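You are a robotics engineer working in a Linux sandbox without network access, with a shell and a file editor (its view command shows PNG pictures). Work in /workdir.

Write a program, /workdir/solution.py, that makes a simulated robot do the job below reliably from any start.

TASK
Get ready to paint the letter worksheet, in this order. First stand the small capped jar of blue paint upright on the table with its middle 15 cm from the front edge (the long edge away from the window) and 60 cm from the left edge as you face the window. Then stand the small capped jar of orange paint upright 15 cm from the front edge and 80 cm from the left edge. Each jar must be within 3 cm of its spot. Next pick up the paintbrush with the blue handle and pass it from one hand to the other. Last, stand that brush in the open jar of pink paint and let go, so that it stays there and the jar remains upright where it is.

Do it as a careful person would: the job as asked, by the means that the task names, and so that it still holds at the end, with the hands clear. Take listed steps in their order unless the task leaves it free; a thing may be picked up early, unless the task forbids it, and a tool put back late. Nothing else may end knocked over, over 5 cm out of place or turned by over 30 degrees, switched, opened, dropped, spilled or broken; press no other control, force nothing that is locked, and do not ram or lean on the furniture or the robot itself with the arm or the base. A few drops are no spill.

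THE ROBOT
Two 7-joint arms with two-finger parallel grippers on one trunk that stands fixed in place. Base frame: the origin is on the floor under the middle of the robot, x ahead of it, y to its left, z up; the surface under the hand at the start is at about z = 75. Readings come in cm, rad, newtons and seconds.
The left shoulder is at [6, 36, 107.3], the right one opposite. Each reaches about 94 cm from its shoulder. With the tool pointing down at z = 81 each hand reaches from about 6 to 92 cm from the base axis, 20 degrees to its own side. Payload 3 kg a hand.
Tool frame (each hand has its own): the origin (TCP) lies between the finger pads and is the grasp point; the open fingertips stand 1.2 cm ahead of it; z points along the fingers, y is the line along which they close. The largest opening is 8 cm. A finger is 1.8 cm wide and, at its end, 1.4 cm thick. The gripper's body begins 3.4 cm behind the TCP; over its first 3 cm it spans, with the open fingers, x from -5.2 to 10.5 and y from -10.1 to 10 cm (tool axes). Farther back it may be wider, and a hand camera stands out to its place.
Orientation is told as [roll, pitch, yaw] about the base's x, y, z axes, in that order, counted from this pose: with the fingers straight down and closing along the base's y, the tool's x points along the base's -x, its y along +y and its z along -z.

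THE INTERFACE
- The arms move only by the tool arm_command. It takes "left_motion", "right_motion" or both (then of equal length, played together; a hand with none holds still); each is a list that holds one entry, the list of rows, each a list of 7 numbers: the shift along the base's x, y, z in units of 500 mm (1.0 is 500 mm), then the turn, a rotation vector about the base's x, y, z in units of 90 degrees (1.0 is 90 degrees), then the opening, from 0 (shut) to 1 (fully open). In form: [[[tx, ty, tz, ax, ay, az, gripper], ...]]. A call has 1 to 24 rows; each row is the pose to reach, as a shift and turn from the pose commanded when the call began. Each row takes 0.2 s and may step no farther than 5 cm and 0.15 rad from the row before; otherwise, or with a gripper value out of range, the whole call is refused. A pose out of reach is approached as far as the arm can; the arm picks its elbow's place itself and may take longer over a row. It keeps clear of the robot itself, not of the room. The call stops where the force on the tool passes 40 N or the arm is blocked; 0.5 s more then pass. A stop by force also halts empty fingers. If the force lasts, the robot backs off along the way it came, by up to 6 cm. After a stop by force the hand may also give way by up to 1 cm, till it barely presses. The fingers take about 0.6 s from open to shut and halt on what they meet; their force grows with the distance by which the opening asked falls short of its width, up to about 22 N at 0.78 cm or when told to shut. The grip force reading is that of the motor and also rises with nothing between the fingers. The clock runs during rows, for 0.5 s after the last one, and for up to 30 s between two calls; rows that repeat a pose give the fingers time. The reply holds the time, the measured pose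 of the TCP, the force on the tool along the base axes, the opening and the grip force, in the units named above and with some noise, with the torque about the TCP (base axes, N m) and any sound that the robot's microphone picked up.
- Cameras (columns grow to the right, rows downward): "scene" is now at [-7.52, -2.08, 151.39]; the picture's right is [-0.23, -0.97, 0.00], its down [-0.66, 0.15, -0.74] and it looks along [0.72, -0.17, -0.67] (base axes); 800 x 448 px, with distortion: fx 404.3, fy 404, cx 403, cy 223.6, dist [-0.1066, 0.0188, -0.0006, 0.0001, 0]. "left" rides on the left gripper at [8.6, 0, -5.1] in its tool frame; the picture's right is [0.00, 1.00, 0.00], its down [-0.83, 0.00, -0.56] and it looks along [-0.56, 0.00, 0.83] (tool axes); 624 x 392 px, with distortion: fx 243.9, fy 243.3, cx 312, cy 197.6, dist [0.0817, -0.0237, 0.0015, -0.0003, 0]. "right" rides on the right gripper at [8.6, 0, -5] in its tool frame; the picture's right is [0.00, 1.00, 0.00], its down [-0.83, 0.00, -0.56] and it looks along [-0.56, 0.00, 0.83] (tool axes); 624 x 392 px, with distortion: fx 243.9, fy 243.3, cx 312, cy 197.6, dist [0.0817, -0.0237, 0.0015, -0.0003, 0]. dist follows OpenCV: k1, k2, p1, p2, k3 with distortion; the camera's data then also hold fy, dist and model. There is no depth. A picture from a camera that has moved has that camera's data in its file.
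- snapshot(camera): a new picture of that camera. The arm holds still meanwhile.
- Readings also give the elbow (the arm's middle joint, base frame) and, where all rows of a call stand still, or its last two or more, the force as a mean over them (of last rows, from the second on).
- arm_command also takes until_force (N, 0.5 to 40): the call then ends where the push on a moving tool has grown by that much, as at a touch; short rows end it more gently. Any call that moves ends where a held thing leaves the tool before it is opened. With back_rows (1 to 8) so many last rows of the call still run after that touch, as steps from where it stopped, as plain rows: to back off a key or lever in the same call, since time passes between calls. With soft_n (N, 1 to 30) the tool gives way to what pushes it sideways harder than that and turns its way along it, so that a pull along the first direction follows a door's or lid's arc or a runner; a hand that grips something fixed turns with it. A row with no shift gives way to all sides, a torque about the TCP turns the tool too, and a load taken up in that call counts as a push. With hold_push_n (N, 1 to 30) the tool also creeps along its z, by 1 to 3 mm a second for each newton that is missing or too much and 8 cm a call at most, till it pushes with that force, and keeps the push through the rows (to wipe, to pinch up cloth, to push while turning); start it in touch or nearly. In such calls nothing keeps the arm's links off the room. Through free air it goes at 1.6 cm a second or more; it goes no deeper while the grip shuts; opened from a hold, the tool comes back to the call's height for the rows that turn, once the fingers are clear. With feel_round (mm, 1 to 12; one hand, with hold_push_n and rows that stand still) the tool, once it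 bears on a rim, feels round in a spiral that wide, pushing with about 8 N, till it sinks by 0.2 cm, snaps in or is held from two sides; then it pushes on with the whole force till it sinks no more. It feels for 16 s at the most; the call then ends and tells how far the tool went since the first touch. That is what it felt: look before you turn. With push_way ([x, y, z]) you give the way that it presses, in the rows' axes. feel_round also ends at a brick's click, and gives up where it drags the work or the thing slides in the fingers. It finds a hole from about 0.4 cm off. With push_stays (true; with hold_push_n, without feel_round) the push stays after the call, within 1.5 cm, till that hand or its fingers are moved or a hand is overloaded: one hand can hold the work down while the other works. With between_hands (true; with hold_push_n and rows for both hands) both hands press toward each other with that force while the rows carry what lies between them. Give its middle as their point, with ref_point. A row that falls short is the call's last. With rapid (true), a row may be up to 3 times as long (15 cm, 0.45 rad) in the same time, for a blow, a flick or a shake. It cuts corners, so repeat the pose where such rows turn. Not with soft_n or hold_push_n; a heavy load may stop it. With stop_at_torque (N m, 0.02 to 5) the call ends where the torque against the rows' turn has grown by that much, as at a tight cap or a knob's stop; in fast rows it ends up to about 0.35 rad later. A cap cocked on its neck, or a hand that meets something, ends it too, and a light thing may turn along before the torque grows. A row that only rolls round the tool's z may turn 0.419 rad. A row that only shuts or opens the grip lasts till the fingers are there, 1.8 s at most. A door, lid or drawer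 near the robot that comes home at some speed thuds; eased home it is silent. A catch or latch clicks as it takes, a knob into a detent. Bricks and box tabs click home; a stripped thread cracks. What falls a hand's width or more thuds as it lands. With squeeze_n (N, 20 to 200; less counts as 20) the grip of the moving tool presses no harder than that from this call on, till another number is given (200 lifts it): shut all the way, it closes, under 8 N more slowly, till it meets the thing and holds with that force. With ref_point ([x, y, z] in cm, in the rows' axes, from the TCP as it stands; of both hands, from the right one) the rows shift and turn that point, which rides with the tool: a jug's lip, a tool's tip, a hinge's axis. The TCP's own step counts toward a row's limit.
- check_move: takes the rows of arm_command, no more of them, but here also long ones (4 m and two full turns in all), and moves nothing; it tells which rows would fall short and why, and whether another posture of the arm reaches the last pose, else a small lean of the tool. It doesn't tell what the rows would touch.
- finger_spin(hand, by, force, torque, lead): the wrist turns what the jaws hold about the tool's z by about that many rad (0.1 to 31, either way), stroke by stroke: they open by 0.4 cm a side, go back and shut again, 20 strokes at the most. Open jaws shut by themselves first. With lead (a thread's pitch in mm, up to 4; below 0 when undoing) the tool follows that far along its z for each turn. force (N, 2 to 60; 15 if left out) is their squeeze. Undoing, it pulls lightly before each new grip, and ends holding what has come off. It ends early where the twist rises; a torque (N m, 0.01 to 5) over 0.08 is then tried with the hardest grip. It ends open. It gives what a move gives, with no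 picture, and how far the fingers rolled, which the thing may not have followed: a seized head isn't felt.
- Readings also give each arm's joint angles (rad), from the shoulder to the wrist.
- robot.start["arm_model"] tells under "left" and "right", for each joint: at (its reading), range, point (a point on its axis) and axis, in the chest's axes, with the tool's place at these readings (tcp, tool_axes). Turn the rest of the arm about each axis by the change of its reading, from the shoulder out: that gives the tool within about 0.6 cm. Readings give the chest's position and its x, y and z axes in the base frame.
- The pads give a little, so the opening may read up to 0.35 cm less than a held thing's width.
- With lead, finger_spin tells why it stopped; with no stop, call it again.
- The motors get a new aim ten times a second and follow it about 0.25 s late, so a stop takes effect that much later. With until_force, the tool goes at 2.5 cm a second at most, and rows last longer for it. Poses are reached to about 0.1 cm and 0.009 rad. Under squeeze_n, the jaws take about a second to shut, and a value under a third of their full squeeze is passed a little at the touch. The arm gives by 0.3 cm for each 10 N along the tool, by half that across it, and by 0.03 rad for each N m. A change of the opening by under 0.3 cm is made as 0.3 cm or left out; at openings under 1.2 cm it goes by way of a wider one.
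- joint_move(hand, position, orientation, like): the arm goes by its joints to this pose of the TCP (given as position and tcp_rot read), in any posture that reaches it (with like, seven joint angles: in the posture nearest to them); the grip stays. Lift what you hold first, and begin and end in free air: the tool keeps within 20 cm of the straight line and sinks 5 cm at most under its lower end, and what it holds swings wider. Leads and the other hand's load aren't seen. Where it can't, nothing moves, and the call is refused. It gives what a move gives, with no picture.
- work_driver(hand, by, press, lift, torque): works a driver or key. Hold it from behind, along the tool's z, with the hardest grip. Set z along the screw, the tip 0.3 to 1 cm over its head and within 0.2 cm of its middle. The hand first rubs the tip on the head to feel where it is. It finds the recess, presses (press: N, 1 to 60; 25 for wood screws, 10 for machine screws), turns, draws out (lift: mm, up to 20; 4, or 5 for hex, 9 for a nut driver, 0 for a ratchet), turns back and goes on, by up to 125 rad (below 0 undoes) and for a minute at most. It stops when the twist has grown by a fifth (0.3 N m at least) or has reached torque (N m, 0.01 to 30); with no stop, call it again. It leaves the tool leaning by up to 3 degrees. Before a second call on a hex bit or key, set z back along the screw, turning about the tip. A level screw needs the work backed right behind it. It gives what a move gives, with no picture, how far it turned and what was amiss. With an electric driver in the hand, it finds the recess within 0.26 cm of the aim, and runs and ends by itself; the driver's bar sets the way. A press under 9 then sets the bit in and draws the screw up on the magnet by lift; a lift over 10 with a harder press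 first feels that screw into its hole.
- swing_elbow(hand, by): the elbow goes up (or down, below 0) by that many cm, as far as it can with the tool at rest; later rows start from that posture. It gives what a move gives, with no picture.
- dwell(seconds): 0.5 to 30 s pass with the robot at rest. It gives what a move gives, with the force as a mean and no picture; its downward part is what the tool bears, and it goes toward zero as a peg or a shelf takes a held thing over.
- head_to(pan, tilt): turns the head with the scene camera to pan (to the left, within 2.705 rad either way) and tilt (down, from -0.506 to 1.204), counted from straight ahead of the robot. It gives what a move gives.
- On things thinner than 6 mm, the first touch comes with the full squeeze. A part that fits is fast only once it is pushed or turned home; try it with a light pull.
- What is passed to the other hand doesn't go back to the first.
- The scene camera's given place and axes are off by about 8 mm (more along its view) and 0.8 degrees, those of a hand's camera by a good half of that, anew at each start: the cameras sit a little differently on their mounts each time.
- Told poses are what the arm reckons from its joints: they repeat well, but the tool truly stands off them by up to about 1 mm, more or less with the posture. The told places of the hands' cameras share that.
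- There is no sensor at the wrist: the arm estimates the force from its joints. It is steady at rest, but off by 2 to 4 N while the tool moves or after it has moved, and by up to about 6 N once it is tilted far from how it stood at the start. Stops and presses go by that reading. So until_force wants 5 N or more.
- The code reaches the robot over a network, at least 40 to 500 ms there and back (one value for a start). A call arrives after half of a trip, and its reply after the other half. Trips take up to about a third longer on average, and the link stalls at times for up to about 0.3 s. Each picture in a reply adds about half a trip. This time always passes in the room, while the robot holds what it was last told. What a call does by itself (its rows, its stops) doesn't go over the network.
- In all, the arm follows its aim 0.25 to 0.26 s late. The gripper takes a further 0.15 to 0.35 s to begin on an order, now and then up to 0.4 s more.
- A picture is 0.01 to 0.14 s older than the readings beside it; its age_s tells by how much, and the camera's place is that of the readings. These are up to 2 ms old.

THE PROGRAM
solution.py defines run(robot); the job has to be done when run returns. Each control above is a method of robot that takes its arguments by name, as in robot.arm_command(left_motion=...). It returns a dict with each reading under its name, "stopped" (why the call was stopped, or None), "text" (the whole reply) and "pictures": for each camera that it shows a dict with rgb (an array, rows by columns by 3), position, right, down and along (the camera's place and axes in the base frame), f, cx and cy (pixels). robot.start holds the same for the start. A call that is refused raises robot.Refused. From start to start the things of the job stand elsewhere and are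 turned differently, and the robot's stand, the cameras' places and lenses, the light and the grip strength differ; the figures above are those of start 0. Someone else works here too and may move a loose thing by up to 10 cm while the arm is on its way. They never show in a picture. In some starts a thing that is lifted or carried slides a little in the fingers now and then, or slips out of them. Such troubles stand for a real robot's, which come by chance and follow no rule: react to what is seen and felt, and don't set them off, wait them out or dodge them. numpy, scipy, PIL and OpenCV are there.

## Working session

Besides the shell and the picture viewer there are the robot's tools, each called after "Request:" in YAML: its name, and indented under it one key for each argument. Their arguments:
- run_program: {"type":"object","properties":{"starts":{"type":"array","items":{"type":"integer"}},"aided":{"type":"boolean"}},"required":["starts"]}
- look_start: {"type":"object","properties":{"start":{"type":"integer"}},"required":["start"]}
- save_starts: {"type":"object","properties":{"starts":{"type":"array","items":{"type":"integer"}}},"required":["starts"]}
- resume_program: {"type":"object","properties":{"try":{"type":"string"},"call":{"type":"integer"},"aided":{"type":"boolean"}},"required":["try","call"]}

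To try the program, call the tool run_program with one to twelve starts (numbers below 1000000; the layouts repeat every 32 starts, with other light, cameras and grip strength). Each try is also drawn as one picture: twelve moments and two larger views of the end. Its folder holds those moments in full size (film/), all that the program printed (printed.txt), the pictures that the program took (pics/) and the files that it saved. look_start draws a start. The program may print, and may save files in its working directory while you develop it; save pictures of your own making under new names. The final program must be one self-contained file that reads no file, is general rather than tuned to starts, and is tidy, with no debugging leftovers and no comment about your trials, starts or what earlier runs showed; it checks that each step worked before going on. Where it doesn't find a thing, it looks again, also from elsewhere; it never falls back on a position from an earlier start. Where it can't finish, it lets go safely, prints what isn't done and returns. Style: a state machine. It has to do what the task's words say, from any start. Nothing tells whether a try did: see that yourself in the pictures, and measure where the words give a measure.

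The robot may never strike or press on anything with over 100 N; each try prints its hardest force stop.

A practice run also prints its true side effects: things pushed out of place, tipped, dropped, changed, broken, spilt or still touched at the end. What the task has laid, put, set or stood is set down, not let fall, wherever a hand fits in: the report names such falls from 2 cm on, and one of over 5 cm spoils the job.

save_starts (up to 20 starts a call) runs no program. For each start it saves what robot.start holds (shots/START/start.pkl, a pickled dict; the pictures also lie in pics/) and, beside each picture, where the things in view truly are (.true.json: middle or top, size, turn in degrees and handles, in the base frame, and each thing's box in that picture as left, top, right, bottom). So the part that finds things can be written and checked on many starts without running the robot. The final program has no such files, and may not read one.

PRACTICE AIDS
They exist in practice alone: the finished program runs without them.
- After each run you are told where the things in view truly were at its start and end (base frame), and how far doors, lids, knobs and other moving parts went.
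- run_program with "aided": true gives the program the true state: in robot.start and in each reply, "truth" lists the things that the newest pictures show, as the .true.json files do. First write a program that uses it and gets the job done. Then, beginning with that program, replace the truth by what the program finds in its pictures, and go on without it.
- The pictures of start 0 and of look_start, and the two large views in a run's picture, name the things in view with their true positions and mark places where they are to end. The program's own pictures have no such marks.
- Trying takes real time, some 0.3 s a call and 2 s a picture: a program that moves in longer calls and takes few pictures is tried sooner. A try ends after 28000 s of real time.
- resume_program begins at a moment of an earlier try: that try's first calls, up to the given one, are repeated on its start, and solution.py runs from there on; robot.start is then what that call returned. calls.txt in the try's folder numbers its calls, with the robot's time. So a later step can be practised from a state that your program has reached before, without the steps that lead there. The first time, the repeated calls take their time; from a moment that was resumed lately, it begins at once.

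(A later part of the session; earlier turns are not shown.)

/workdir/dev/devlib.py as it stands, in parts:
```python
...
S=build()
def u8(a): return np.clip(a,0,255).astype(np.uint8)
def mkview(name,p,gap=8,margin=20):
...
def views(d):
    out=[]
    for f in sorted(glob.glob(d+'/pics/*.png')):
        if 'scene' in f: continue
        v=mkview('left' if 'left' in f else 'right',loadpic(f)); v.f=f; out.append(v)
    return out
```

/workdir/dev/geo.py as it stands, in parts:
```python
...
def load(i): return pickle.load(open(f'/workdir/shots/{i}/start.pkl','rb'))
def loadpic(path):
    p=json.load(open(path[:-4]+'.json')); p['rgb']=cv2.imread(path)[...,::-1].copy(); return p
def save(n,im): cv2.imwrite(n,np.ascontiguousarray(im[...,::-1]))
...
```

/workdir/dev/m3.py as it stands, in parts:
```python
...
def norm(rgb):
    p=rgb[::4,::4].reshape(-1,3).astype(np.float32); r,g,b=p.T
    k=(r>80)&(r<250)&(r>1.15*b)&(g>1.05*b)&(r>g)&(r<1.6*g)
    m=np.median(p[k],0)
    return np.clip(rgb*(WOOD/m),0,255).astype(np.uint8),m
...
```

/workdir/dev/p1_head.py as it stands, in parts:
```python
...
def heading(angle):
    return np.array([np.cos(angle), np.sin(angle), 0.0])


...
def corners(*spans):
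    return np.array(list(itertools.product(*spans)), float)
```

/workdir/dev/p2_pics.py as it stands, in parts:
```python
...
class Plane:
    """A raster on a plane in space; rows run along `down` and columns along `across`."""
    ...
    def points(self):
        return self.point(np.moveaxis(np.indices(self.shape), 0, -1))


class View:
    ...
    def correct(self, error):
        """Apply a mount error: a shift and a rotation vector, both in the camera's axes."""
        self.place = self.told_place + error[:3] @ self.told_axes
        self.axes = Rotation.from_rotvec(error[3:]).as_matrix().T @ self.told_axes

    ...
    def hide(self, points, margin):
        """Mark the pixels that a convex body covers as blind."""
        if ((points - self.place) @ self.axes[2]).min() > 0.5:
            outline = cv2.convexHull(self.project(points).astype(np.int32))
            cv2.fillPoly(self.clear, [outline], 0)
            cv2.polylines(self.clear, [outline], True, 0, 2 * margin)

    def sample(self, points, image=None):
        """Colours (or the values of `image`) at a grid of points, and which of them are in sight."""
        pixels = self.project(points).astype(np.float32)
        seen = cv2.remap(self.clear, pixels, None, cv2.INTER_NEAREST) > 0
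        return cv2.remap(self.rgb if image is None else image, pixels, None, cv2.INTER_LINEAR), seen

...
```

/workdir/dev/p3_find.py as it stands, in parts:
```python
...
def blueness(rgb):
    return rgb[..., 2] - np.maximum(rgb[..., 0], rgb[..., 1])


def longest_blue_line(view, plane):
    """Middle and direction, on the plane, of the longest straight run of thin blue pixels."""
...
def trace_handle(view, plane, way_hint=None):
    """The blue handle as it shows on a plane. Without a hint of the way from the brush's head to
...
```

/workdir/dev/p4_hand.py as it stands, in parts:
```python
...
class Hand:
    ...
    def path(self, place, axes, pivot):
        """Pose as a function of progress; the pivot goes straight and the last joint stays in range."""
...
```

```bash
cd /workdir; cat dev/p3_find.py
```

```text
# ------------------------------------------------------------------------------------- finders

Brush = namedtuple("Brush", "tip way")      # the bristles' tip, and the way from there to the handle's end
Handle = namedtuple("Handle", "neck end neck_seen end_seen")
Edge = namedtuple("Edge", "normal offset")  # normal . point - offset is the distance from a table's edge


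def ring_mean(image, step, inner, outer, sector=None):
    """Mean of an image over a ring round each cell, or over one eighth of that ring."""
    n = int(outer / step) + 2
    rows, columns = np.mgrid[-n:n + 1, -n:n + 1] * step
    radius = np.hypot(rows, columns)
    kernel = np.clip((outer - radius) / step + 0.5, 0, 1) * np.clip((radius - inner) / step + 0.5, 0, 1)
    if sector is not None:
        kernel *= np.cos(np.arctan2(rows, columns) - sector * np.pi / 4) > 0.92
    return cv2.filter2D(image.astype(np.float32), -1, (kernel / kernel.sum()).astype(np.float32),
                        borderType=cv2.BORDER_CONSTANT)


def peak(plane, score, allowed):
    """The point of the highest allowed score, finer than the raster, or None."""
    if not allowed.any():
        return None
    r, c = np.unravel_index(np.where(allowed, score, -np.inf).argmax(), score.shape)
    window = np.s_[max(r - 3, 0):r + 4, max(c - 3, 0):c + 4]
    weight = np.maximum(score[window] - 0.8 * score[window].max(), 0) + 1e-9
    return plane.point([(weight * index[window]).sum() / weight.sum() for index in np.indices(score.shape)])


def paint(rgb, colour):
    """Which pixels have this paint's colour."""
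    r, g, b = np.moveaxis(rgb, -1, 0)
    if colour == "blue":
        return b - np.maximum(r, g) > 14
    if colour == "orange":
        return (r - g > 42) & (g - b > 0.2 * (r - g)) & (g - b < 0.85 * (r - g))
    return (r - g > 35) & (b - g > 0.2 * (r - g)) & (r > b)


def find_cap(view, colour, middle, size):
    """Middle of the top of a standing capped jar, at the height of `middle`: a black ring round a
    label that is part cream, part the paint's colour."""
    plane = Plane(middle, size, 0.1)
    points = plane.points()
    rgb, seen = view.sample(points)
    value, low = rgb.max(axis=-1), rgb.min(axis=-1)
    tinted = ring_mean(paint(rgb, colour) & (value > 90), plane.step, -1, 1.15)
    cream = ring_mean((low > 115) & (low > 0.72 * value), plane.step, -1, 1.15)
    allowed = (tinted > 0.3) & (cream > 0.15) & view.steep(points, 2.0)
    allowed &= ring_mean(seen, plane.step, -1, 1.5) > 0.99
    if not allowed.any():
        return None
    value = np.minimum(value, 170)
    steps = np.array([ring_mean(value, plane.step, 0.85, 1.15, k) - ring_mean(value, plane.step, 1.28, 1.48, k)
                      for k in range(8)])
    score = steps.mean(axis=0)
    return peak(plane, score, allowed & (score > 28) & (np.sort(steps, axis=0)[1] > 10))


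def find_mouth(view, middle, size):
    """Middle of the pink jar's mouth, at the height of `middle`: a light pink rim round darker pink."""
    plane = Plane(middle, size, 0.08)
    points = plane.points()
    rgb, seen = view.sample(points)
    allowed = (ring_mean(paint(rgb, "pink"), plane.step, -1, 1.2) > 0.8) & view.steep(points, 2.0)
    allowed &= ring_mean(seen, plane.step, -1, 1.4) > 0.99
    if not allowed.any():
        return None
    light = np.minimum(rgb.mean(axis=-1), 165)
    steps = np.array([ring_mean(light, plane.step, 1.04, 1.26, k) - ring_mean(light, plane.step, 0.66, 0.92, k)
                      for k in range(8)])
    score = steps.mean(axis=0)
    return peak(plane, score, allowed & (score > 22) & (np.sort(steps, axis=0)[1] > 10))


def blueness(rgb):
    return rgb[..., 2] - np.maximum(rgb[..., 0], rgb[..., 1])


def longest_blue_line(view, plane):
    """Middle and direction, on the plane, of the longest straight run of thin blue pixels."""
    rgb, seen = view.sample(plane.points())
    blue = cv2.GaussianBlur(blueness(rgb), (0, 0), 0.1 / plane.step)
    disc = cv2.getStructuringElement(cv2.MORPH_ELLIPSE, (int(1.5 / plane.step) | 1,) * 2)
    ridge = cv2.morphologyEx(blue, cv2.MORPH_TOPHAT, disc)
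    cells = np.argwhere(seen & (blue > 10) & (ridge > 22)) * plane.step
    if len(cells) < 20:
        return None
    cells = cells[::len(cells) // 1500 + 1]
    most, best = 0, None
    for a, b in cells[np.random.default_rng(0).integers(len(cells), size=(600, 2))]:
        if 2.0 < np.linalg.norm(b - a) < HANDLE_LENGTH + 1:
            way = unit(b - a)
            along, aside = (cells - (a + b) / 2) @ way, (cells - a) @ [-way[1], way[0]]
            members = (abs(aside) < 0.35) & (abs(along) < 0.7 * HANDLE_LENGTH)
            length = 0.25 * len(np.unique(np.floor(along[members] / 0.25)))
            if length > most:
                most, best = length, cells[members]
    if most < 5.0:
        return None
    way = np.linalg.svd(best - best.mean(axis=0), full_matrices=False)[2][0]
    return plane.point(best.mean(axis=0) / plane.step), way @ plane.axes


def best_run(gain):
    """First and last index of the stretch with the greatest sum."""
    total = np.r_[0.0, np.cumsum(gain)]
    last = int((total - np.minimum.accumulate(total)).argmax())
    return int(total[:last + 1].argmin()), last - 1


def trace_handle(view, plane, way_hint=None):
    """The blue handle as it shows on a plane. Without a hint of the way from the brush's head to
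    the handle's end, its taper and the head beyond it tell which end is which."""
    line = longest_blue_line(view, plane)
    if line is None:
        return None
    (middle, way), normal = line, np.cross(*plane.axes)
    for _ in range(3):
        strip = Plane(middle, (44, 2.0), 0.05, way, np.cross(normal, way))
        rgb, seen = view.sample(strip.points())
        rgb, mid = cv2.GaussianBlur(rgb, (0, 0), 1.5), strip.shape[1] // 2
        seen = seen[:, mid - 6:mid + 7].all(axis=1)
        blue = blueness(rgb)
        ground = np.linspace(blue[:, :5].mean(axis=1), blue[:, -5:].mean(axis=1), strip.shape[1]).T
        above = np.maximum(blue - ground, 0)
        core, contrast = blue[:, mid - 4:mid + 5].max(axis=1), above[:, mid - 4:mid + 5].max(axis=1)
        sure = seen & (core > 10) & (contrast > 20)
        if not sure.any():
            return None
        first, last = best_run(np.where(seen, np.where(core > 0.3 * np.median(core[sure]), 1.0, -1.0), -0.05))
        rows = np.flatnonzero(sure[first:last + 1]) + first
        if len(rows) * strip.step < 3.0:
            return None
        weight = np.maximum(above[rows] - 0.5 * contrast[rows, None], 0)
        centres = weight @ np.arange(strip.shape[1]) / weight.sum(axis=1)
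        fit = np.polyfit(rows, centres, 1)
        for _ in range(3):
            fit = np.polyfit(rows, centres, 1, w=1 / (1 + (centres - np.polyval(fit, rows)) ** 2))
        ends = [strip.point((r, np.polyval(fit, r))) for r in (first, last)]
        middle, way = (ends[0] + ends[1]) / 2, unit(ends[1] - ends[0])
    if way_hint is None:
        taper = np.polyfit(rows * strip.step, np.log(np.maximum(core[rows] * above[rows].sum(axis=1), 1)), 1)[0]
        stands_out = seen * np.linalg.norm(rgb[:, mid] - (rgb[:, 2] + rgb[:, -3]) / 2, axis=1)
        beyond = stands_out[last + 16:last + 71].sum() - stands_out[max(first - 70, 0):max(first - 15, 0)].sum()
        head_last = np.clip(taper / 0.08, -1, 1) + np.clip(beyond / 2500, -1, 1) > 0
    else:
        head_last = way @ way_hint < 0
    neck, end, step = (last, first, -1) if head_last else (first, last, 1)
    while 0 < end < len(seen) - 1 and seen[end + step] and contrast[end + step] > 0.33 * np.median(contrast[rows]):
        end += step
    in_sight = [10 <= r < len(seen) - 10 and seen[r - 10:r + 11].all() for r in (neck, end)]
    return Handle(*(strip.point((r, np.polyval(fit, r))) for r in (neck, end)), *in_sight)


def find_brush(view, plane, way_hint):
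    """The blue brush, known to lie in the plane, from whichever end of its handle is in sight."""
    handle = trace_handle(view, plane, way_hint)
    if handle is None:
        return None
    way, length = unit(handle.end - handle.neck), np.linalg.norm(handle.end - handle.neck)
    if length > HANDLE_LENGTH + 1.2 or (handle.neck_seen and handle.end_seen and length < HANDLE_LENGTH - 2.0):
        return None
    if handle.neck_seen:
        return Brush(handle.neck - HEAD_LENGTH * way, way)
    return Brush(handle.end - BRUSH_LENGTH * way, way) if handle.end_seen else None


def crossing(views, points):
    """Where the views' lines of sight through their points meet, and by how much they miss that."""
    across = [np.eye(3) - np.outer(*[unit(p - v.place)] * 2) for v, p in zip(views, points)]
    point = np.linalg.solve(sum(across), sum(a @ v.place for a, v in zip(across, views)))
    return point, max(np.linalg.norm(a @ (point - v.place)) for a, v in zip(across, views))


def find_resting_brush(views, plane):
    """The blue brush on or a little over the table, from two views of all of its handle."""
    handles = [trace_handle(view, plane) for view in views]
    if not all(h and h.neck_seen and h.end_seen for h in handles):
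        return None
    neck, neck_miss = crossing(views, [h.neck for h in handles])
    end, end_miss = crossing(views, [h.end for h in handles])
    if max(neck_miss, end_miss) > 0.5 or abs(np.linalg.norm(end - neck) - HANDLE_LENGTH) > 1.3:
        return None
    for point in (neck, end):
        if point[2] < plane.origin[2] + 0.45:
            point[2] = plane.origin[2]
    way = unit(end - neck)
    return Brush(neck - HEAD_LENGTH * way, way)


def wood_like(rgb):
    r, g, b = np.moveaxis(rgb, -1, 0) + 1
    return (r > 95) & (r > 1.04 * g) & (r < 1.36 * g) & (g > 1.1 * b) & (g < 1.62 * b)


def find_edge(views, height, outward, start, sweep):
    """The table's edge that is met by going `outward` from `start`, sought over `sweep` to both sides."""
    along = np.cross(UP, outward)
    plane = Plane(level(start, height) + 20 * outward, (40, 2 * sweep), 0.1, outward, along)
    grid, found = plane.points(), []
    for view in views:
        rgb, seen = view.sample(grid)
        seen &= view.steep(grid, 2.2)
        rgb = cv2.blur(rgb, (7, 3))
        warmth = rgb[..., 0] + (rgb[..., 0] - rgb[..., 2])
        drop = np.zeros_like(warmth)
        drop[3:-3] = warmth[:-6] - warmth[6:]
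        for c in range(5, plane.shape[1] - 5, 5):
            wood = wood_like(rgb[:, c]) & (rgb[:, c, 0] > 110)
            for r in np.flatnonzero(drop[:, c] > 35):
                if (25 <= r < plane.shape[0] - 15 and drop[r, c] == drop[r - 5:r + 6, c].max()
                        and seen[r - 25:r + 15, c].all() and wood[r - 25:r - 4].mean() > 0.8
                        and warmth[r + 4:r + 15, c].max() < 0.85 * np.median(warmth[r - 25:r - 4, c])
                        and rgb[r + 4:r + 15, c].mean() < rgb[r - 25:r - 4, c].mean()):
                    found.append((r, c))
    if len(found) < 40:
        return None
    found = np.array(found, float)
    tries = [(slope, offset) for slope in np.arange(-0.2, 0.201, 0.01)
             for offset in [np.argmax(np.convolve(np.bincount(
                 np.maximum(found[:, 0] - slope * found[:, 1] + 200, 0).astype(int)), np.ones(5), "same")) - 200]]
    members = max((abs(found[:, 0] - np.polyval(line, found[:, 1])) < 3 for line in tries), key=np.sum)
    if members.sum() < 40 or np.ptp(found[members, 1]) * plane.step < 20:
        return None
    line = np.polyfit(found[members, 1], found[members, 0], 1)
    a, b = (plane.point((np.polyval(line, c), c)) for c in (0, plane.shape[1]))
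    normal = np.cross(UP, unit(b - a))
    return Edge(normal, normal @ a)


def clutter(view):
    """A picture of what is neither bare wood nor a sheet of paper."""
    rgb = cv2.GaussianBlur(view.rgb, (0, 0), 0.8)
    r, g, b = np.moveaxis(rgb, -1, 0) + 1
    pale = (rgb.min(axis=-1) > 85) & (rgb.min(axis=-1) > 0.83 * rgb.max(axis=-1))
    labels = cv2.connectedComponents(cv2.erode(pale.astype(np.uint8), np.ones((3, 3), np.uint8)))[1]
    large = np.bincount(labels.ravel()) > 4000
    large[0] = False
    paper = cv2.morphologyEx(large[labels].astype(np.uint8), cv2.MORPH_CLOSE, np.ones((7, 7), np.uint8))
    paper = cv2.dilate(paper, np.ones((7, 7), np.uint8)) > 0
    bare = (r > 95) & (r > 1.07 * g) & (r < 1.38 * g) & (g > 1.08 * b) & (g < 1.62 * b)
    bare |= paper & (rgb.min(axis=-1) > 70) & (rgb.min(axis=-1) > 0.72 * rgb.max(axis=-1))
    things = cv2.morphologyEx((~bare).astype(np.uint8), cv2.MORPH_OPEN, np.ones((3, 3), np.uint8))
    things = cv2.morphologyEx(things, cv2.MORPH_CLOSE, np.ones((5, 5), np.uint8))
    gaps = cv2.connectedComponents(1 - things, connectivity=4)[1]
    return ((things > 0) | (np.bincount(gaps.ravel())[gaps] < 500)).astype(np.float32)


def standing(views, plane, heights):
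    """Cells of the plane over which the views show a thing at all of the heights."""
    points = plane.points()
    things, looks = np.zeros(plane.shape), np.zeros(plane.shape)
    for view in views:
        picture = clutter(view)
        for height in heights:
            thing, seen = view.sample(points + height * UP, picture)
            things += thing * seen
            looks += seen
    return things > 0.8 * looks


def room(plane, taken):
    """A function that tells how far the nearest of some points is from the taken cells."""
    distance = cv2.distanceTransform((~taken).astype(np.uint8), cv2.DIST_L2, 5) * plane.step
    distance -= cv2.distanceTransform(taken.astype(np.uint8), cv2.DIST_L2, 5) * plane.step

    def nearest(points):
        cells = np.clip(np.rint(plane.cell(np.atleast_2d(points))).astype(int), 0, np.array(plane.shape) - 1)
        return float(distance[cells[:, 0], cells[:, 1]].min())
    return nearest
```

```bash
cd /workdir; cat dev/p4_hand.py dev/p5_exp.py dev/devlib.py dev/sheet.py
```

```text
# --------------------------------------------------------------------------------------- hands

class Setback(Exception):
    """A step did not work out; the state machine looks again and goes on from what it sees."""


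class Slipped(Setback):
    """The held thing has left the fingers."""


def tool_axes(yaw, tilt=(0.0, 0.0)):
    """Tool axes (columns) for fingers that point down, turned by `yaw`, then by the rotation vector `tilt`."""
    turn = Rotation.from_rotvec([tilt[0], tilt[1], 0.0]) * Rotation.from_rotvec([0.0, 0.0, yaw])
    return turn.as_matrix() @ TOOL_DOWN


def yaw_and_tilt(axes):
    turn = Rotation.from_matrix(axes @ TOOL_DOWN)
    quaternion = turn.as_quat()
    yaw = 2 * np.arctan2(quaternion[2], quaternion[3])
    return yaw, (turn * Rotation.from_rotvec([0.0, 0.0, -yaw])).as_rotvec()[:2]


def leaning(azimuth, angle):
    """The tilt that swings downward fingers toward the azimuth."""
    return angle * np.array([np.sin(azimuth), -np.cos(azimuth)])


def axes_from(x, z):
    z = unit(z)
    y = unit(np.cross(z, x))
    return np.column_stack([np.cross(y, z), y, z])


class Link:
    """The connection to the robot, its newest readings and its hands."""

    def __init__(self, robot):
        self.robot, self.readings = robot, robot.start
        self.hands = [Hand(self, "left"), Hand(self, "right")]

    def call(self, control, **arguments):
        try:
            reply = getattr(self.robot, control)(**arguments)
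        except self.robot.Refused as refusal:
            raise Setback(f"{control} was refused: {refusal}") from None
        if "left_position" in reply:
            self.readings = reply
        return reply


class Hand:
    """One arm with its gripper and camera."""

    ROLL_RANGE = (-3.55, 1.98)
    STRETCH = 69.5

    def __init__(self, link, name):
        self.link, self.name = link, name
        self.mount_error = np.zeros(6)
        self.opening = self.gap
        self.loaded = False

    @property
    def place(self):
        return np.array(self.link.readings[self.name + "_position"], float)

    @property
    def axes(self):
        return Rotation.from_euler("xyz", self.link.readings[self.name + "_tcp_rot"]).as_matrix() @ TOOL_DOWN

    @property
    def gap(self):
        return float(self.link.readings[self.name + "_finger_gap"])

    def bearing(self, place):
        return angle_of(place - SHOULDER[self.name])

    def roll(self, place, axes):
        """About the angle that the last joint has in this pose."""
        roll = SIDE[self.name] * (yaw_and_tilt(axes)[0] - self.bearing(place - 20.7 * axes[:, 2]))
        lowest = np.mean(self.ROLL_RANGE) - np.pi
        return (roll - lowest) % (2 * np.pi) + lowest

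    def stretch(self, place, axes):
        """The least distance from shoulder to wrist that this pose allows."""
        offset = place - 20.7 * axes[:, 2] - SHOULDER[self.name]
        ahead = offset @ axes[:, 2]
        return float(np.hypot(ahead, np.sqrt(max(offset @ offset - ahead ** 2, 0)) - 8.8))

    def reaches(self, place, axes):
        return (self.ROLL_RANGE[0] < self.roll(place, axes) < self.ROLL_RANGE[1]
                and 24 < self.stretch(place, axes) < self.STRETCH)

    def path(self, place, axes, pivot):
        """Pose as a function of progress; the pivot goes straight and the last joint stays in range."""
        here, now = self.place, self.axes
        (yaw, tilt), (last_yaw, last_tilt) = yaw_and_tilt(now), yaw_and_tilt(axes)
        goal = place - axes @ pivot
        expected = (SIDE[self.name] * (self.roll(goal, axes) - self.link.readings[self.name + "_joint angles"][6])
                    + self.bearing(goal) - self.bearing(here))
        turn = (last_yaw - yaw - expected + np.pi) % (2 * np.pi) - np.pi + expected
        start = here + now @ pivot

        def pose(share):
            turned = tool_axes(yaw + share * turn, tilt + share * (last_tilt - tilt))
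            return start + share * (place - start) - turned @ pivot, turned
        return pose

    def rows(self, poses, base):
        return [[*map(float, (place - base[0]) / 50),
                 *map(float, Rotation.from_matrix(axes @ base[1].T).as_rotvec() / (np.pi / 2)),
                 float(np.clip(self.opening / FULL_GAP, 0, 1))] for place, axes in poses]

    def send(self, rows, **options):
        """Play rows; returns why they were stopped, or None."""
        stopped = self.link.call("arm_command", **{self.name + "_motion": [rows]}, **options)["stopped"]
        log(self.name, "t", self.link.readings["t"], self.place.round(2), "gap", self.gap, "F", self.link.readings[self.name + "_wrist_force"], "q", np.round(self.link.readings[self.name + "_joint angles"], 2), [l for l in self.link.readings["text"].split("\n") if not l.startswith(("left_", "right_", "t:", "chest", "head", "left joints", "right joints"))])
        if self.loaded and (self.gap < 0.04 or "left the" in (stopped or "")):
            self.loaded = False
            raise Slipped(f"the {self.name} hand lost what it held")
        return stopped

    def move(self, place, axes=None, pivot=(0, 0, 0), opening=None, pace=1.0):
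        """Bring the pivot, a point in tool axes, smoothly to `place`."""
        place, pivot = np.asarray(place, float), np.asarray(pivot, float)
        axes = self.axes if axes is None else axes
        self.opening = self.opening if opening is None else opening
        for _ in range(2):
            pose = self.path(place, axes, pivot)
            probes = [pose(share) for share in np.linspace(0, 1, 13)]
            effort = max(max(np.linalg.norm(b[0] - a[0]) / 4.5, Rotation.from_matrix(b[1] @ a[1].T).magnitude() / 0.14)
                         for a, b in zip(probes, probes[1:]))
            count = max(int(np.ceil(1.5 * 12 * effort / pace)), 2)
            calls = int(np.ceil(count / 24))
            for call in range(calls):
                progress = np.linspace(0, 1, int(np.ceil(count / calls)) + 1)[1:]
                shares = (call + progress ** 2 * (3 - 2 * progress)) / calls
                stopped = self.send(self.rows(map(pose, shares), pose(call / calls)))
                if stopped:
                    raise Setback(f"the {self.name} hand was stopped: {stopped}")
            if (np.linalg.norm(self.place + self.axes @ pivot - place) < 0.3
                    and Rotation.from_matrix(self.axes @ axes.T).magnitude() < 0.03):
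                return
        raise Setback(f"the {self.name} hand fell short of its pose")

    def feel(self, shift, step):
        """Go straight, by `step` a row, till something is touched. Returns whether it was."""
        count = int(np.ceil(np.linalg.norm(shift) / step))
        stride = np.asarray(shift, float) / count
        while count > 0:
            poses = [(k * stride, TOOL_DOWN) for k in range(1, min(count, 24) + 1)]
            if self.send(self.rows(poses, (np.zeros(3), TOOL_DOWN)), until_force=5.5):
                return True
            count -= 24
        return False

    def grip(self, opening):
        self.opening, self.loaded = opening, False
        self.send(self.rows([(np.zeros(3), TOOL_DOWN)] * 2, (np.zeros(3), TOOL_DOWN)))

    def finger(self, side, gap):
        """Corners of a finger, in tool axes."""
        inner = gap / 2
        return np.r_[corners((-0.9, 0.9), (inner, inner + FINGER_THICKNESS), (FINGER_REACH,)),
                     corners((-1.05, 1.05), (inner, inner + 2.7), (-4.0,))] * [1, side, 1]

    def view(self, picture):
        view = View(self.name, picture)
        view.correct(self.mount_error)
        for hand, side in itertools.product(self.link.hands, (1, -1)):
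            view.hide(hand.place + hand.finger(side, hand.gap) @ hand.axes.T, 4 if self.mount_error.any() else 25)
        return view

    def look(self):
        return self.view(self.link.call("snapshot", camera=self.name)["pictures"][self.name])


def log(*a): print(*a)
np.set_printoptions(precision=2,suppress=True,linewidth=250)
def run(robot):
    link=Link(robot); L,R=link.hands; H={'left':L,'right':R}
    views=[h.view(robot.start['pictures'][h.name]) for h in (L,R)]
    R.move((48,-38,102),tool_axes(0))
    for h,p,y,t in [(L,(45,58,100),.9,(0,0)),(L,(48,14,100),-1.57,(0,0)),(L,(58,10,98),-2.8,(0,0)),(L,(60,12,96),-.8,(.3,.3)),(L,(56,12,96),0,(0,0)),(L,(45,40,102),0,(0,0)),
                    (R,(48,-10,100),1.57,(0,0)),(R,(58,-8,98),2.8,(0,0)),(R,(60,-8,96),.8,(-.3,.3)),(R,(54,-8,96),0,(0,0))]:
        h.move(p,tool_axes(y,t)); views.append(h.look())
    err,z=calibrate(views,(60,0)); print(err,z)
    for h in (L,R): h.mount_error=err[h.name]
    b=find_resting_brush([views[-4],views[-2]],Plane((60,0,z+.3),(70,100),.1)); print(b)
    g=b.tip+7.5*b.way; ax=axes_from(-b.way,-UP); print(R.roll(g,ax))
    R.move(level(g,z+9),ax,opening=2.0); v=R.look(); print(find_brush(v,Plane(level(g,z+.3),(30,30),.06),b.way))
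    R.move(level(g,z+1.7),pace=.5); R.look()
    print(R.feel((0,0,-1),.08))
    R.grip(0); R.look(); R.loaded=True
    R.move(level(g,z+12),pace=.5); R.look()
    az=np.radians(72); tilt=np.radians(45)
    way=heading(az)*np.cos(tilt)+UP*np.sin(tilt); zr=heading(az)*np.sin(tilt)-UP*np.cos(tilt)
    R.move((46,-22,z+13),axes_from(-way,zr),pace=.7); R.look()
    print(robot.check_move(left_motion=[[[0,0,0,0,0,0,1],[1,0,0,0,0,0,1]]]))
    la=axes_from(-heading(az-np.pi/2),-way)
    end=R.place+R.axes@[-11,0,.9]
    L.move(end+8*way+6*la[:,0],la,opening=3); v=L.look()
    b=find_brush(v,Plane(R.place,(36,36),.06,R.axes[:,0],R.axes[:,2]),way); print(b,(b.tip-R.place)@R.axes,b.way@R.axes)
    end=b.tip+BRUSH_LENGTH*b.way; la=axes_from(la[:,0],-b.way)
    L.move(end+3*b.way,la); v=L.look(); R.look()
    b2=find_brush(v,Plane(R.place,(36,36),.06,R.axes[:,0],R.axes[:,2]),way); print(b2)
    L.move(end-2.4*b.way,la,pace=.4); L.look(); robot.snapshot(camera='scene')
    L.grip(0); print(link.readings['text']); L.look()
    R.grip(3); L.loaded=True
    R.move(R.place-12*R.axes[:,2],opening=8,pace=.5); v=R.look()
    b=find_brush(v,Plane(L.place+8*L.axes[:,2],(36,36),.06,L.axes[:,0],L.axes[:,2]),way); print(b,(b.tip-L.place)@L.axes,b.way@L.axes)
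    tip=(b.tip-L.place)@L.axes
    R.move((48,-38,102),tool_axes(0))
    m=find_mouth(views[6],(70,10,z+MOUTH_HEIGHT),(40,40)); print(m)
    a=L.bearing(m); ax=tool_axes(a,leaning(a,.2))
    L.move(m-4*ax[:,2],ax,pivot=tip,pace=.6); v=L.look(); m=find_mouth(v,m,(20,20)); print(m)
    ra=a+np.pi/2; rx=tool_axes(ra,leaning(ra,.66)); cam=m-30*heading(ra)+18*UP
    R.move(cam-rx@CAMERA_OFFSET,rx); v=R.look()
    b=find_brush(v,Plane(L.place+8*L.axes[:,2],(36,36),.06,L.axes[:,0],L.axes[:,2]),UP); print(b,(b.tip-L.place)@L.axes,b.way@L.axes,find_mouth(v,m,(20,20)))
    tip=(b.tip-L.place)@L.axes
    L.move(m-1*ax[:,2],ax,pivot=tip,pace=.4); L.look(); R.look()
    print(L.feel(5*ax[:,2],.1), L.place+L.axes@tip); L.look(); v=R.look()
    L.move(L.place+L.axes@tip+.1*UP,tool_axes(a,leaning(a,.27)),pivot=tip,pace=.2); R.look()
    L.grip(3); R.look()
    L.move(L.place-6*L.axes[:,2],pace=.4); L.look(); v=R.look()
    print(find_brush(v,Plane(m+8*UP,(36,36),.06,heading(a),UP),UP),find_mouth(v,m,(20,20)))
import sys,glob,json,pickle,types,time,numpy as np,cv2
from geo import loadpic,save,load
def build(parts=('p1_head','p2_pics','p3_find')):
    m=types.ModuleType('S'); exec(compile(''.join(open(f'/workdir/dev/{p}.py').read() for p in parts),'S','exec'),m.__dict__); return m
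S=build()
def u8(a): return np.clip(a,0,255).astype(np.uint8)
def mkview(name,p,gap=8,margin=20):
    v=S.View(name,p)
    if name!='scene':
        c,s=np.cos(S.CAMERA_LEAN),np.sin(S.CAMERA_LEAN)
        M=np.array([[0,1,0],[-c,0,-s],[-s,0,c]]); T=(M.T@v.told_axes).T; p0=v.told_place-T@S.CAMERA_OFFSET
        v.T,v.p0=T,p0
        for sg in (1,-1):
            pts=np.r_[S.corners((-.9,.9),(gap/2,gap/2+1.4),(1.2,)),S.corners((-1.05,1.05),(gap/2,gap/2+2.7),(-4.,))]*[1,sg,1]
            v.hide(p0+pts@T.T,margin)
    return v
def views(d):
    out=[]
    for f in sorted(glob.glob(d+'/pics/*.png')):
        if 'scene' in f: continue
        v=mkview('left' if 'left' in f else 'right',loadpic(f)); v.f=f; out.append(v)
    return out
import sys,glob,cv2,numpy as np,os
d=sys.argv[1]; a=int(sys.argv[2]); b=int(sys.argv[3]) if len(sys.argv)>3 else None
fs=sorted(glob.glob(d+'/pics/*.png'))[a:b]
ims=[]
for f in fs:
    im=cv2.resize(cv2.imread(f),(624,392)); cv2.putText(im,os.path.basename(f)[:-4],(5,22),0,.7,(0,255,255),2); ims.append(im)
while len(ims)%3: ims.append(ims[0]*0)
cv2.imwrite('/tmp/z.png',np.vstack([np.hstack(ims[i:i+3]) for i in range(0,len(ims),3)]))
```

```bash
cd /workdir/dev; ls ../runs/007_start18/pics | tail -12; cat geo.py | head -40; python3 - <<'E'
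from devlib import *
import glob
fs=sorted(glob.glob('../runs/007_start18/pics/*.png'))
print(fs[-1])
im=cv2.imread(fs[-1]); cv2.imwrite('/tmp/z.png',cv2.resize(im,None,fx=2,fy=2,interpolation=cv2.INTER_CUBIC))
E
```

```text
031_right.json
031_right.png
033_right.json
033_right.png
037_right.json
037_right.png
039_right.json
039_right.png
042_right.json
042_right.png
045_left.json
045_left.png
import numpy as np, cv2, pickle, json
class Cam:
    def __init__(s,p):
        s.rgb=p.get('rgb'); s.c=np.array(p['position'],float)
        s.R=np.array([p['right'],p['down'],p['along']],float)
        s.K=np.array([[p['f'],0,p['cx']],[0,p.get('fy',p['f']),p['cy']],[0,0,1.]])
        s.d=np.array(p.get('dist',[0]*5),float)
    def proj(s,P):
        P=np.asarray(P,float); q=(P-s.c)@s.R.T
        z=np.maximum(q[...,2],1e-6);x=q[...,0]/z;y=q[...,1]/z
        k1,k2,p1,p2,k3=s.d; r2=x*x+y*y; bad=(r2>3.2)|(q[...,2]<=0)
        g=1+k1*r2+k2*r2*r2+k3*r2**3
        xd=x*g+2*p1*x*y+p2*(r2+2*x*x); yd=y*g+p1*(r2+2*y*y)+2*p2*x*y
        uv=np.stack([xd*s.K[0,0]+s.K[0,2],yd*s.K[1,1]+s.K[1,2]],-1); uv[bad]=-1e4
        return uv
    def ray(s,uv):
        uv=np.asarray(uv,float); sh=uv.shape[:-1]
        n=cv2.undistortPointsIter(uv.reshape(-1,1,2),s.K,s.d,None,None,(3,50,1e-9)).reshape(-1,2)
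        r=np.c_[n,np.ones(len(n))]@s.R
        return (r/np.linalg.norm(r,axis=1,keepdims=True)).reshape(sh+(3,))
    def onz(s,uv,z):
        r=s.ray(uv); return s.c+r*((z-s.c[2])/r[...,2])[...,None]
    def top(s,z,x0,x1,y0,y1,res):
        xs=np.arange(x1,x0,-res);ys=np.arange(y1,y0,-res)
        X,Y=np.meshgrid(xs,ys,indexing='ij')
        uv=s.proj(np.stack([X,Y,np.full_like(X,z)],-1)).astype(np.float32)
        return cv2.remap(s.rgb,uv[...,0],uv[...,1],cv2.INTER_CUBIC)
def load(i): return pickle.load(open(f'/workdir/shots/{i}/start.pkl','rb'))
def loadpic(path):
    p=json.load(open(path[:-4]+'.json')); p['rgb']=cv2.imread(path)[...,::-1].copy(); return p
def save(n,im): cv2.imwrite(n,np.ascontiguousarray(im[...,::-1]))
def tri(cams,uvs):
    A=np.zeros((3,3));b=np.zeros(3)
    for c,u in zip(cams,uvs):
        r=c.ray(np.array(u,float));M=np.eye(3)-np.outer(r,r);A+=M;b+=M@c.c
    return np.linalg.solve(A,b)
../runs/007_start18/pics/045_left.png
```

View /tmp/z.png

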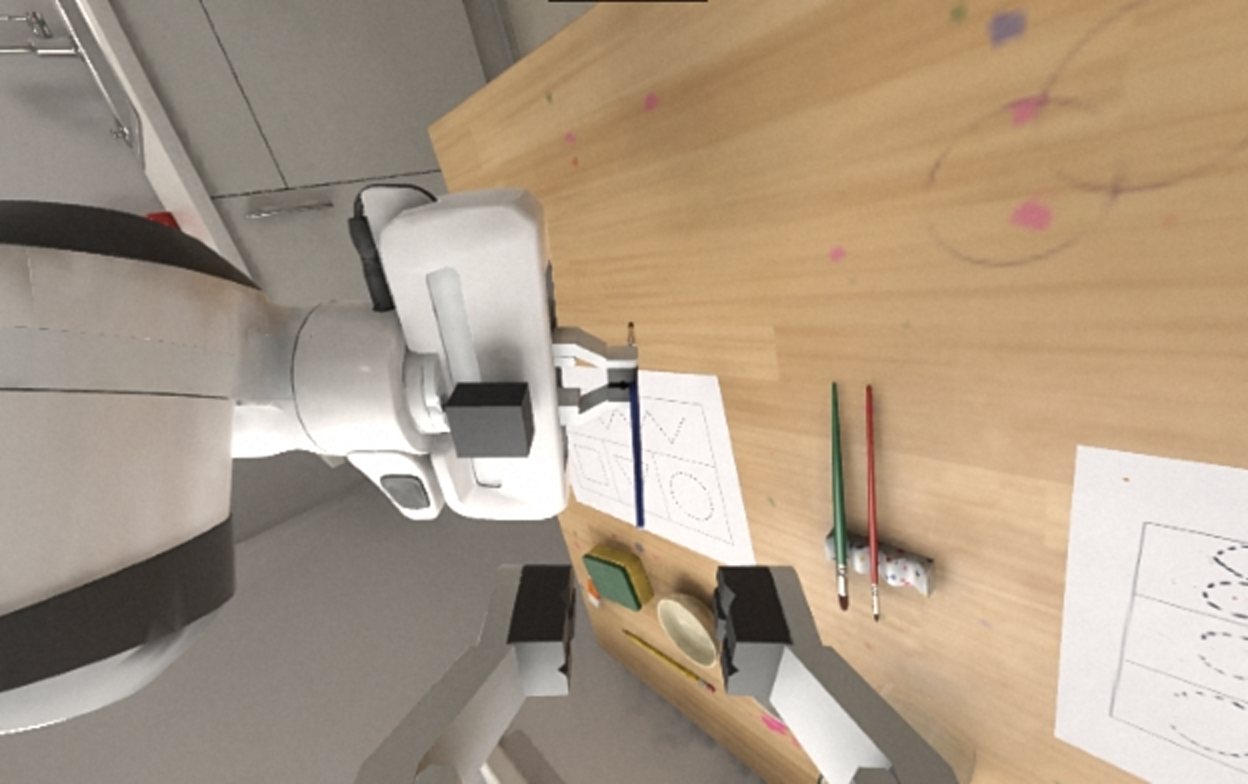

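```bash
cd /workdir/dev; tail -8 ../runs/007_start18/printed.txt | cut -c1-400; cat > /tmp/d.py <<'E'
import sys; sys.path.insert(0,'/workdir/dev')
from devlib import *
np.set_printoptions(precision=2,suppress=True)
p=loadpic('/workdir/runs/007_start18/pics/045_left.png')
v=mkview('left',p,3,4); v.correct(np.array([-0.34,-0.22,-0.49,0,0,0]))
az=np.radians(72); tilt=np.radians(45)
way=S.heading(az)*np.cos(tilt)+S.UP*np.sin(tilt); zr=S.heading(az)*np.sin(tilt)-S.UP*np.cos(tilt)
x=-way; z=zr; y=np.cross(z,x); A=np.column_stack([x,y,z]); P=np.array([45.95,-22.01,88.08])
for sg in (1,-1):
    pts=np.r_[S.corners((-.9,.9),(.21,1.61),(1.2,)),S.corners((-1.05,1.05),(.21,2.91),(-4.,))]*[1,sg,1]
    v.hide(P+pts@A.T,4)
pl=S.Plane(P,(36,36),.06,x,z)
rgb,seen=v.sample(pl.points())
print(S.longest_blue_line(v,pl))
print(S.trace_handle(v,pl,way))
print(v.place,(v.place-P)@A)
im=u8(rgb); im[~seen]//=2
save('/tmp/z.png',np.hstack([im,u8(np.dstack([S.blueness(rgb)*4]*3))]))
print(v.rgb[200:262:6,314:323].astype(int)[:, 3:7].reshape(-1,12))
E
python3 /tmp/d.py
```

```text
  File "<frozen runpy>", line 203, in _run_module_as_main
  File "<frozen runpy>", line 88, in _run_code
  File "solution.py", line 685, in run
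    b=find_brush(v,Plane(R.place,(36,36),.06,R.axes[:,0],R.axes[:,2]),way); print(b,(b.tip-R.place)@R.axes,b.way@R.axes)
                                                                                     ^^^^^
AttributeError: 'NoneType' object has no attribute 'tip'
None
None
[ 37.03  -0.54 104.88] [-24.37  15.12   0.61]
[[ 34  39  71  54  54  78 140 139 153 230 229 239]
 [ 37  41  74  38  39  66  93  92 109 223 223 233]
 [ 33  37  69  34  36  66  77  76  95 190 190 201]
 [ 32  36  65  33  37  65  60  60  79 159 158 170]
 [ 42  45  70  33  35  63  40  40  63 102 101 115]
 [ 70  73  92  32  36  61  36  39  62  96  96 112]
 [ 80  83 102  30  34  62  33  36  63  73  75  93]
 [125 128 148  43  48  75  26  32  62  43  47  71]
 [159 161 179  56  60  87  25  30  62  45  48  74]
 [195 196 212  87  89 113  35  39  69  35  39  67]
 [226 227 240 120 123 148  44  49  84  34  39  74]]
```

View /tmp/z.png

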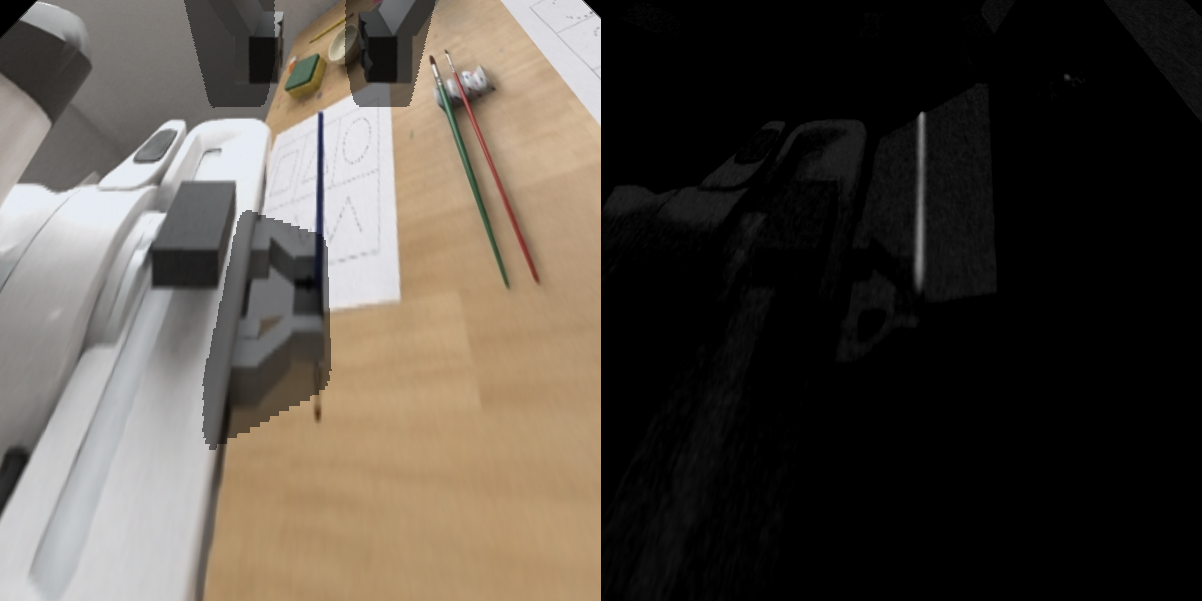

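```bash
cd /workdir/dev; cat > /tmp/reg.py <<'E'
import sys; sys.path.insert(0,'/workdir/dev')
from devlib import *
np.set_printoptions(precision=2,suppress=True)
cal=pickle.load(open('/workdir/dev/cal005.pkl','rb'))
for k in cal:
    print(k, end=' ')
    d=k if str(k).startswith('/') or str(k).startswith('..') else f'/workdir/runs/005_start{k}'
    V=views(d); e,z=cal[k]
    for v in V: v.correct(e[v.camera])
    out=[]
    for v in V:
        h=S.trace_handle(v,S.Plane((60,0,75.3),(70,100),.1))
        if h: out.append('(%.1f,%.1f|%.1f%s%s)'%(h.neck[0],h.neck[1],np.linalg.norm(h.end-h.neck),'' if h.neck_seen else 'n','' if h.end_seen else 'e'))
        else: out.append('-')
    print(' '.join(out))
E
python3 /tmp/reg.py
python3 - <<'E'
s=open('p3_find.py').read()
s=s.replace('''    return rgb[..., 2] - np.maximum(rgb[..., 0], rgb[..., 1])
''','''    """How far blue outweighs red and green, relative to the brightness."""
    return 160 * (rgb[..., 2] - np.maximum(rgb[..., 0], rgb[..., 1])) / (rgb.max(axis=-1) + 50)
''')
open('p3_find.py','w').write(s)
E
python3 /tmp/reg.py
```

```text
/workdir/runs/005_start0 /workdir/runs/005_start0 Traceback (most recent call last):
  File "/tmp/reg.py", line 8, in <module>
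    V=views(d); e,z=cal[k]
                ^^^
ValueError: too many values to unpack (expected 2)
Traceback (most recent call last):
  File "/tmp/reg.py", line 8, in <module>
    V=views(d); e,z=cal[k]
                ^^^
ValueError: too many values to unpack (expected 2)
```

```bash
cd /workdir/dev; python3 -c "
import pickle;c=pickle.load(open('cal005.pkl','rb'));print(list(c.items())[0])"; sed -i 's/e,z=cal\[k\]/x=cal[k]; e={"left":x[:6],"right":x[6:12]}/; s/print(k, end=. .)/print(k[-7:],end=" ")/' /tmp/reg.py; python3 /tmp/reg.py
```

```text
('/workdir/runs/005_start0', array([ 0.12701637, -0.27766972, -0.0492857 , -0.00280757, -0.0016845 ,
       -0.00234522, -0.03572924, -0.15556459, -0.28768477,  0.00233224,
        0.00578615,  0.00071645,  0.00805039]))
_start0 (63.2,-12.0|9.0n) (71.6,-11.4|15.5) (72.1,-10.4|16.1) - (72.3,-12.7|16.2) - (71.1,-12.5|14.8) (66.2,-12.2|4.5ne) (71.8,-12.8|12.5e) (72.1,-11.5|16.0) (71.9,-11.0|15.8) (68.1,-11.4|11.9n) (71.5,-11.3|15.4) (71.8,-11.6|15.7)
start18 (42.6,-10.5|12.9n) (48.1,-10.3|7.4n) (40.7,-10.4|14.7) - (40.7,-10.5|14.7) (40.7,-10.5|14.7) (40.6,-10.5|14.9n) (40.6,-10.6|9.6e) - (41.4,-10.5|14.0n) (40.6,-10.5|14.9) (40.5,-10.5|15.0) (40.6,-10.5|14.9) -
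start21 - - (51.3,-7.0|15.2) - (51.2,-7.6|8.1e) (47.8,-17.3|10.8) (51.1,-7.5|14.4) (51.1,-7.9|14.1n) - (51.2,-7.3|14.8) (51.2,-7.3|13.6e) (51.1,-7.4|14.7) (51.2,-7.3|14.8) -
start28 - (48.5,-27.4|6.3e) (48.6,-27.4|11.5e) - - (48.6,-27.4|14.4) (48.5,-27.4|5.1e) (48.5,-27.5|4.5e) - (48.6,-27.3|6.9e) - (48.4,-27.3|14.5) - -
_start8 (77.6,-1.5|14.0) (77.7,-1.4|14.3) (77.7,-1.2|14.1) - (78.9,2.5|10.3n) (77.6,-1.5|14.7) - (77.6,-1.6|8.4e) (77.6,-1.5|14.6) (77.7,-1.4|7.4e) (77.7,-1.4|14.3) - (77.7,-1.4|9.4e) (77.7,-1.3|5.8e)
_start9 - (72.2,-24.6|14.9) (72.2,-24.6|14.9) - (72.2,-24.6|10.4e) - (68.2,-24.9|10.7n) - - (72.3,-24.6|15.0) - (62.8,-25.1|5.5n) (72.2,-24.6|14.9) (72.2,-24.6|14.9)
```

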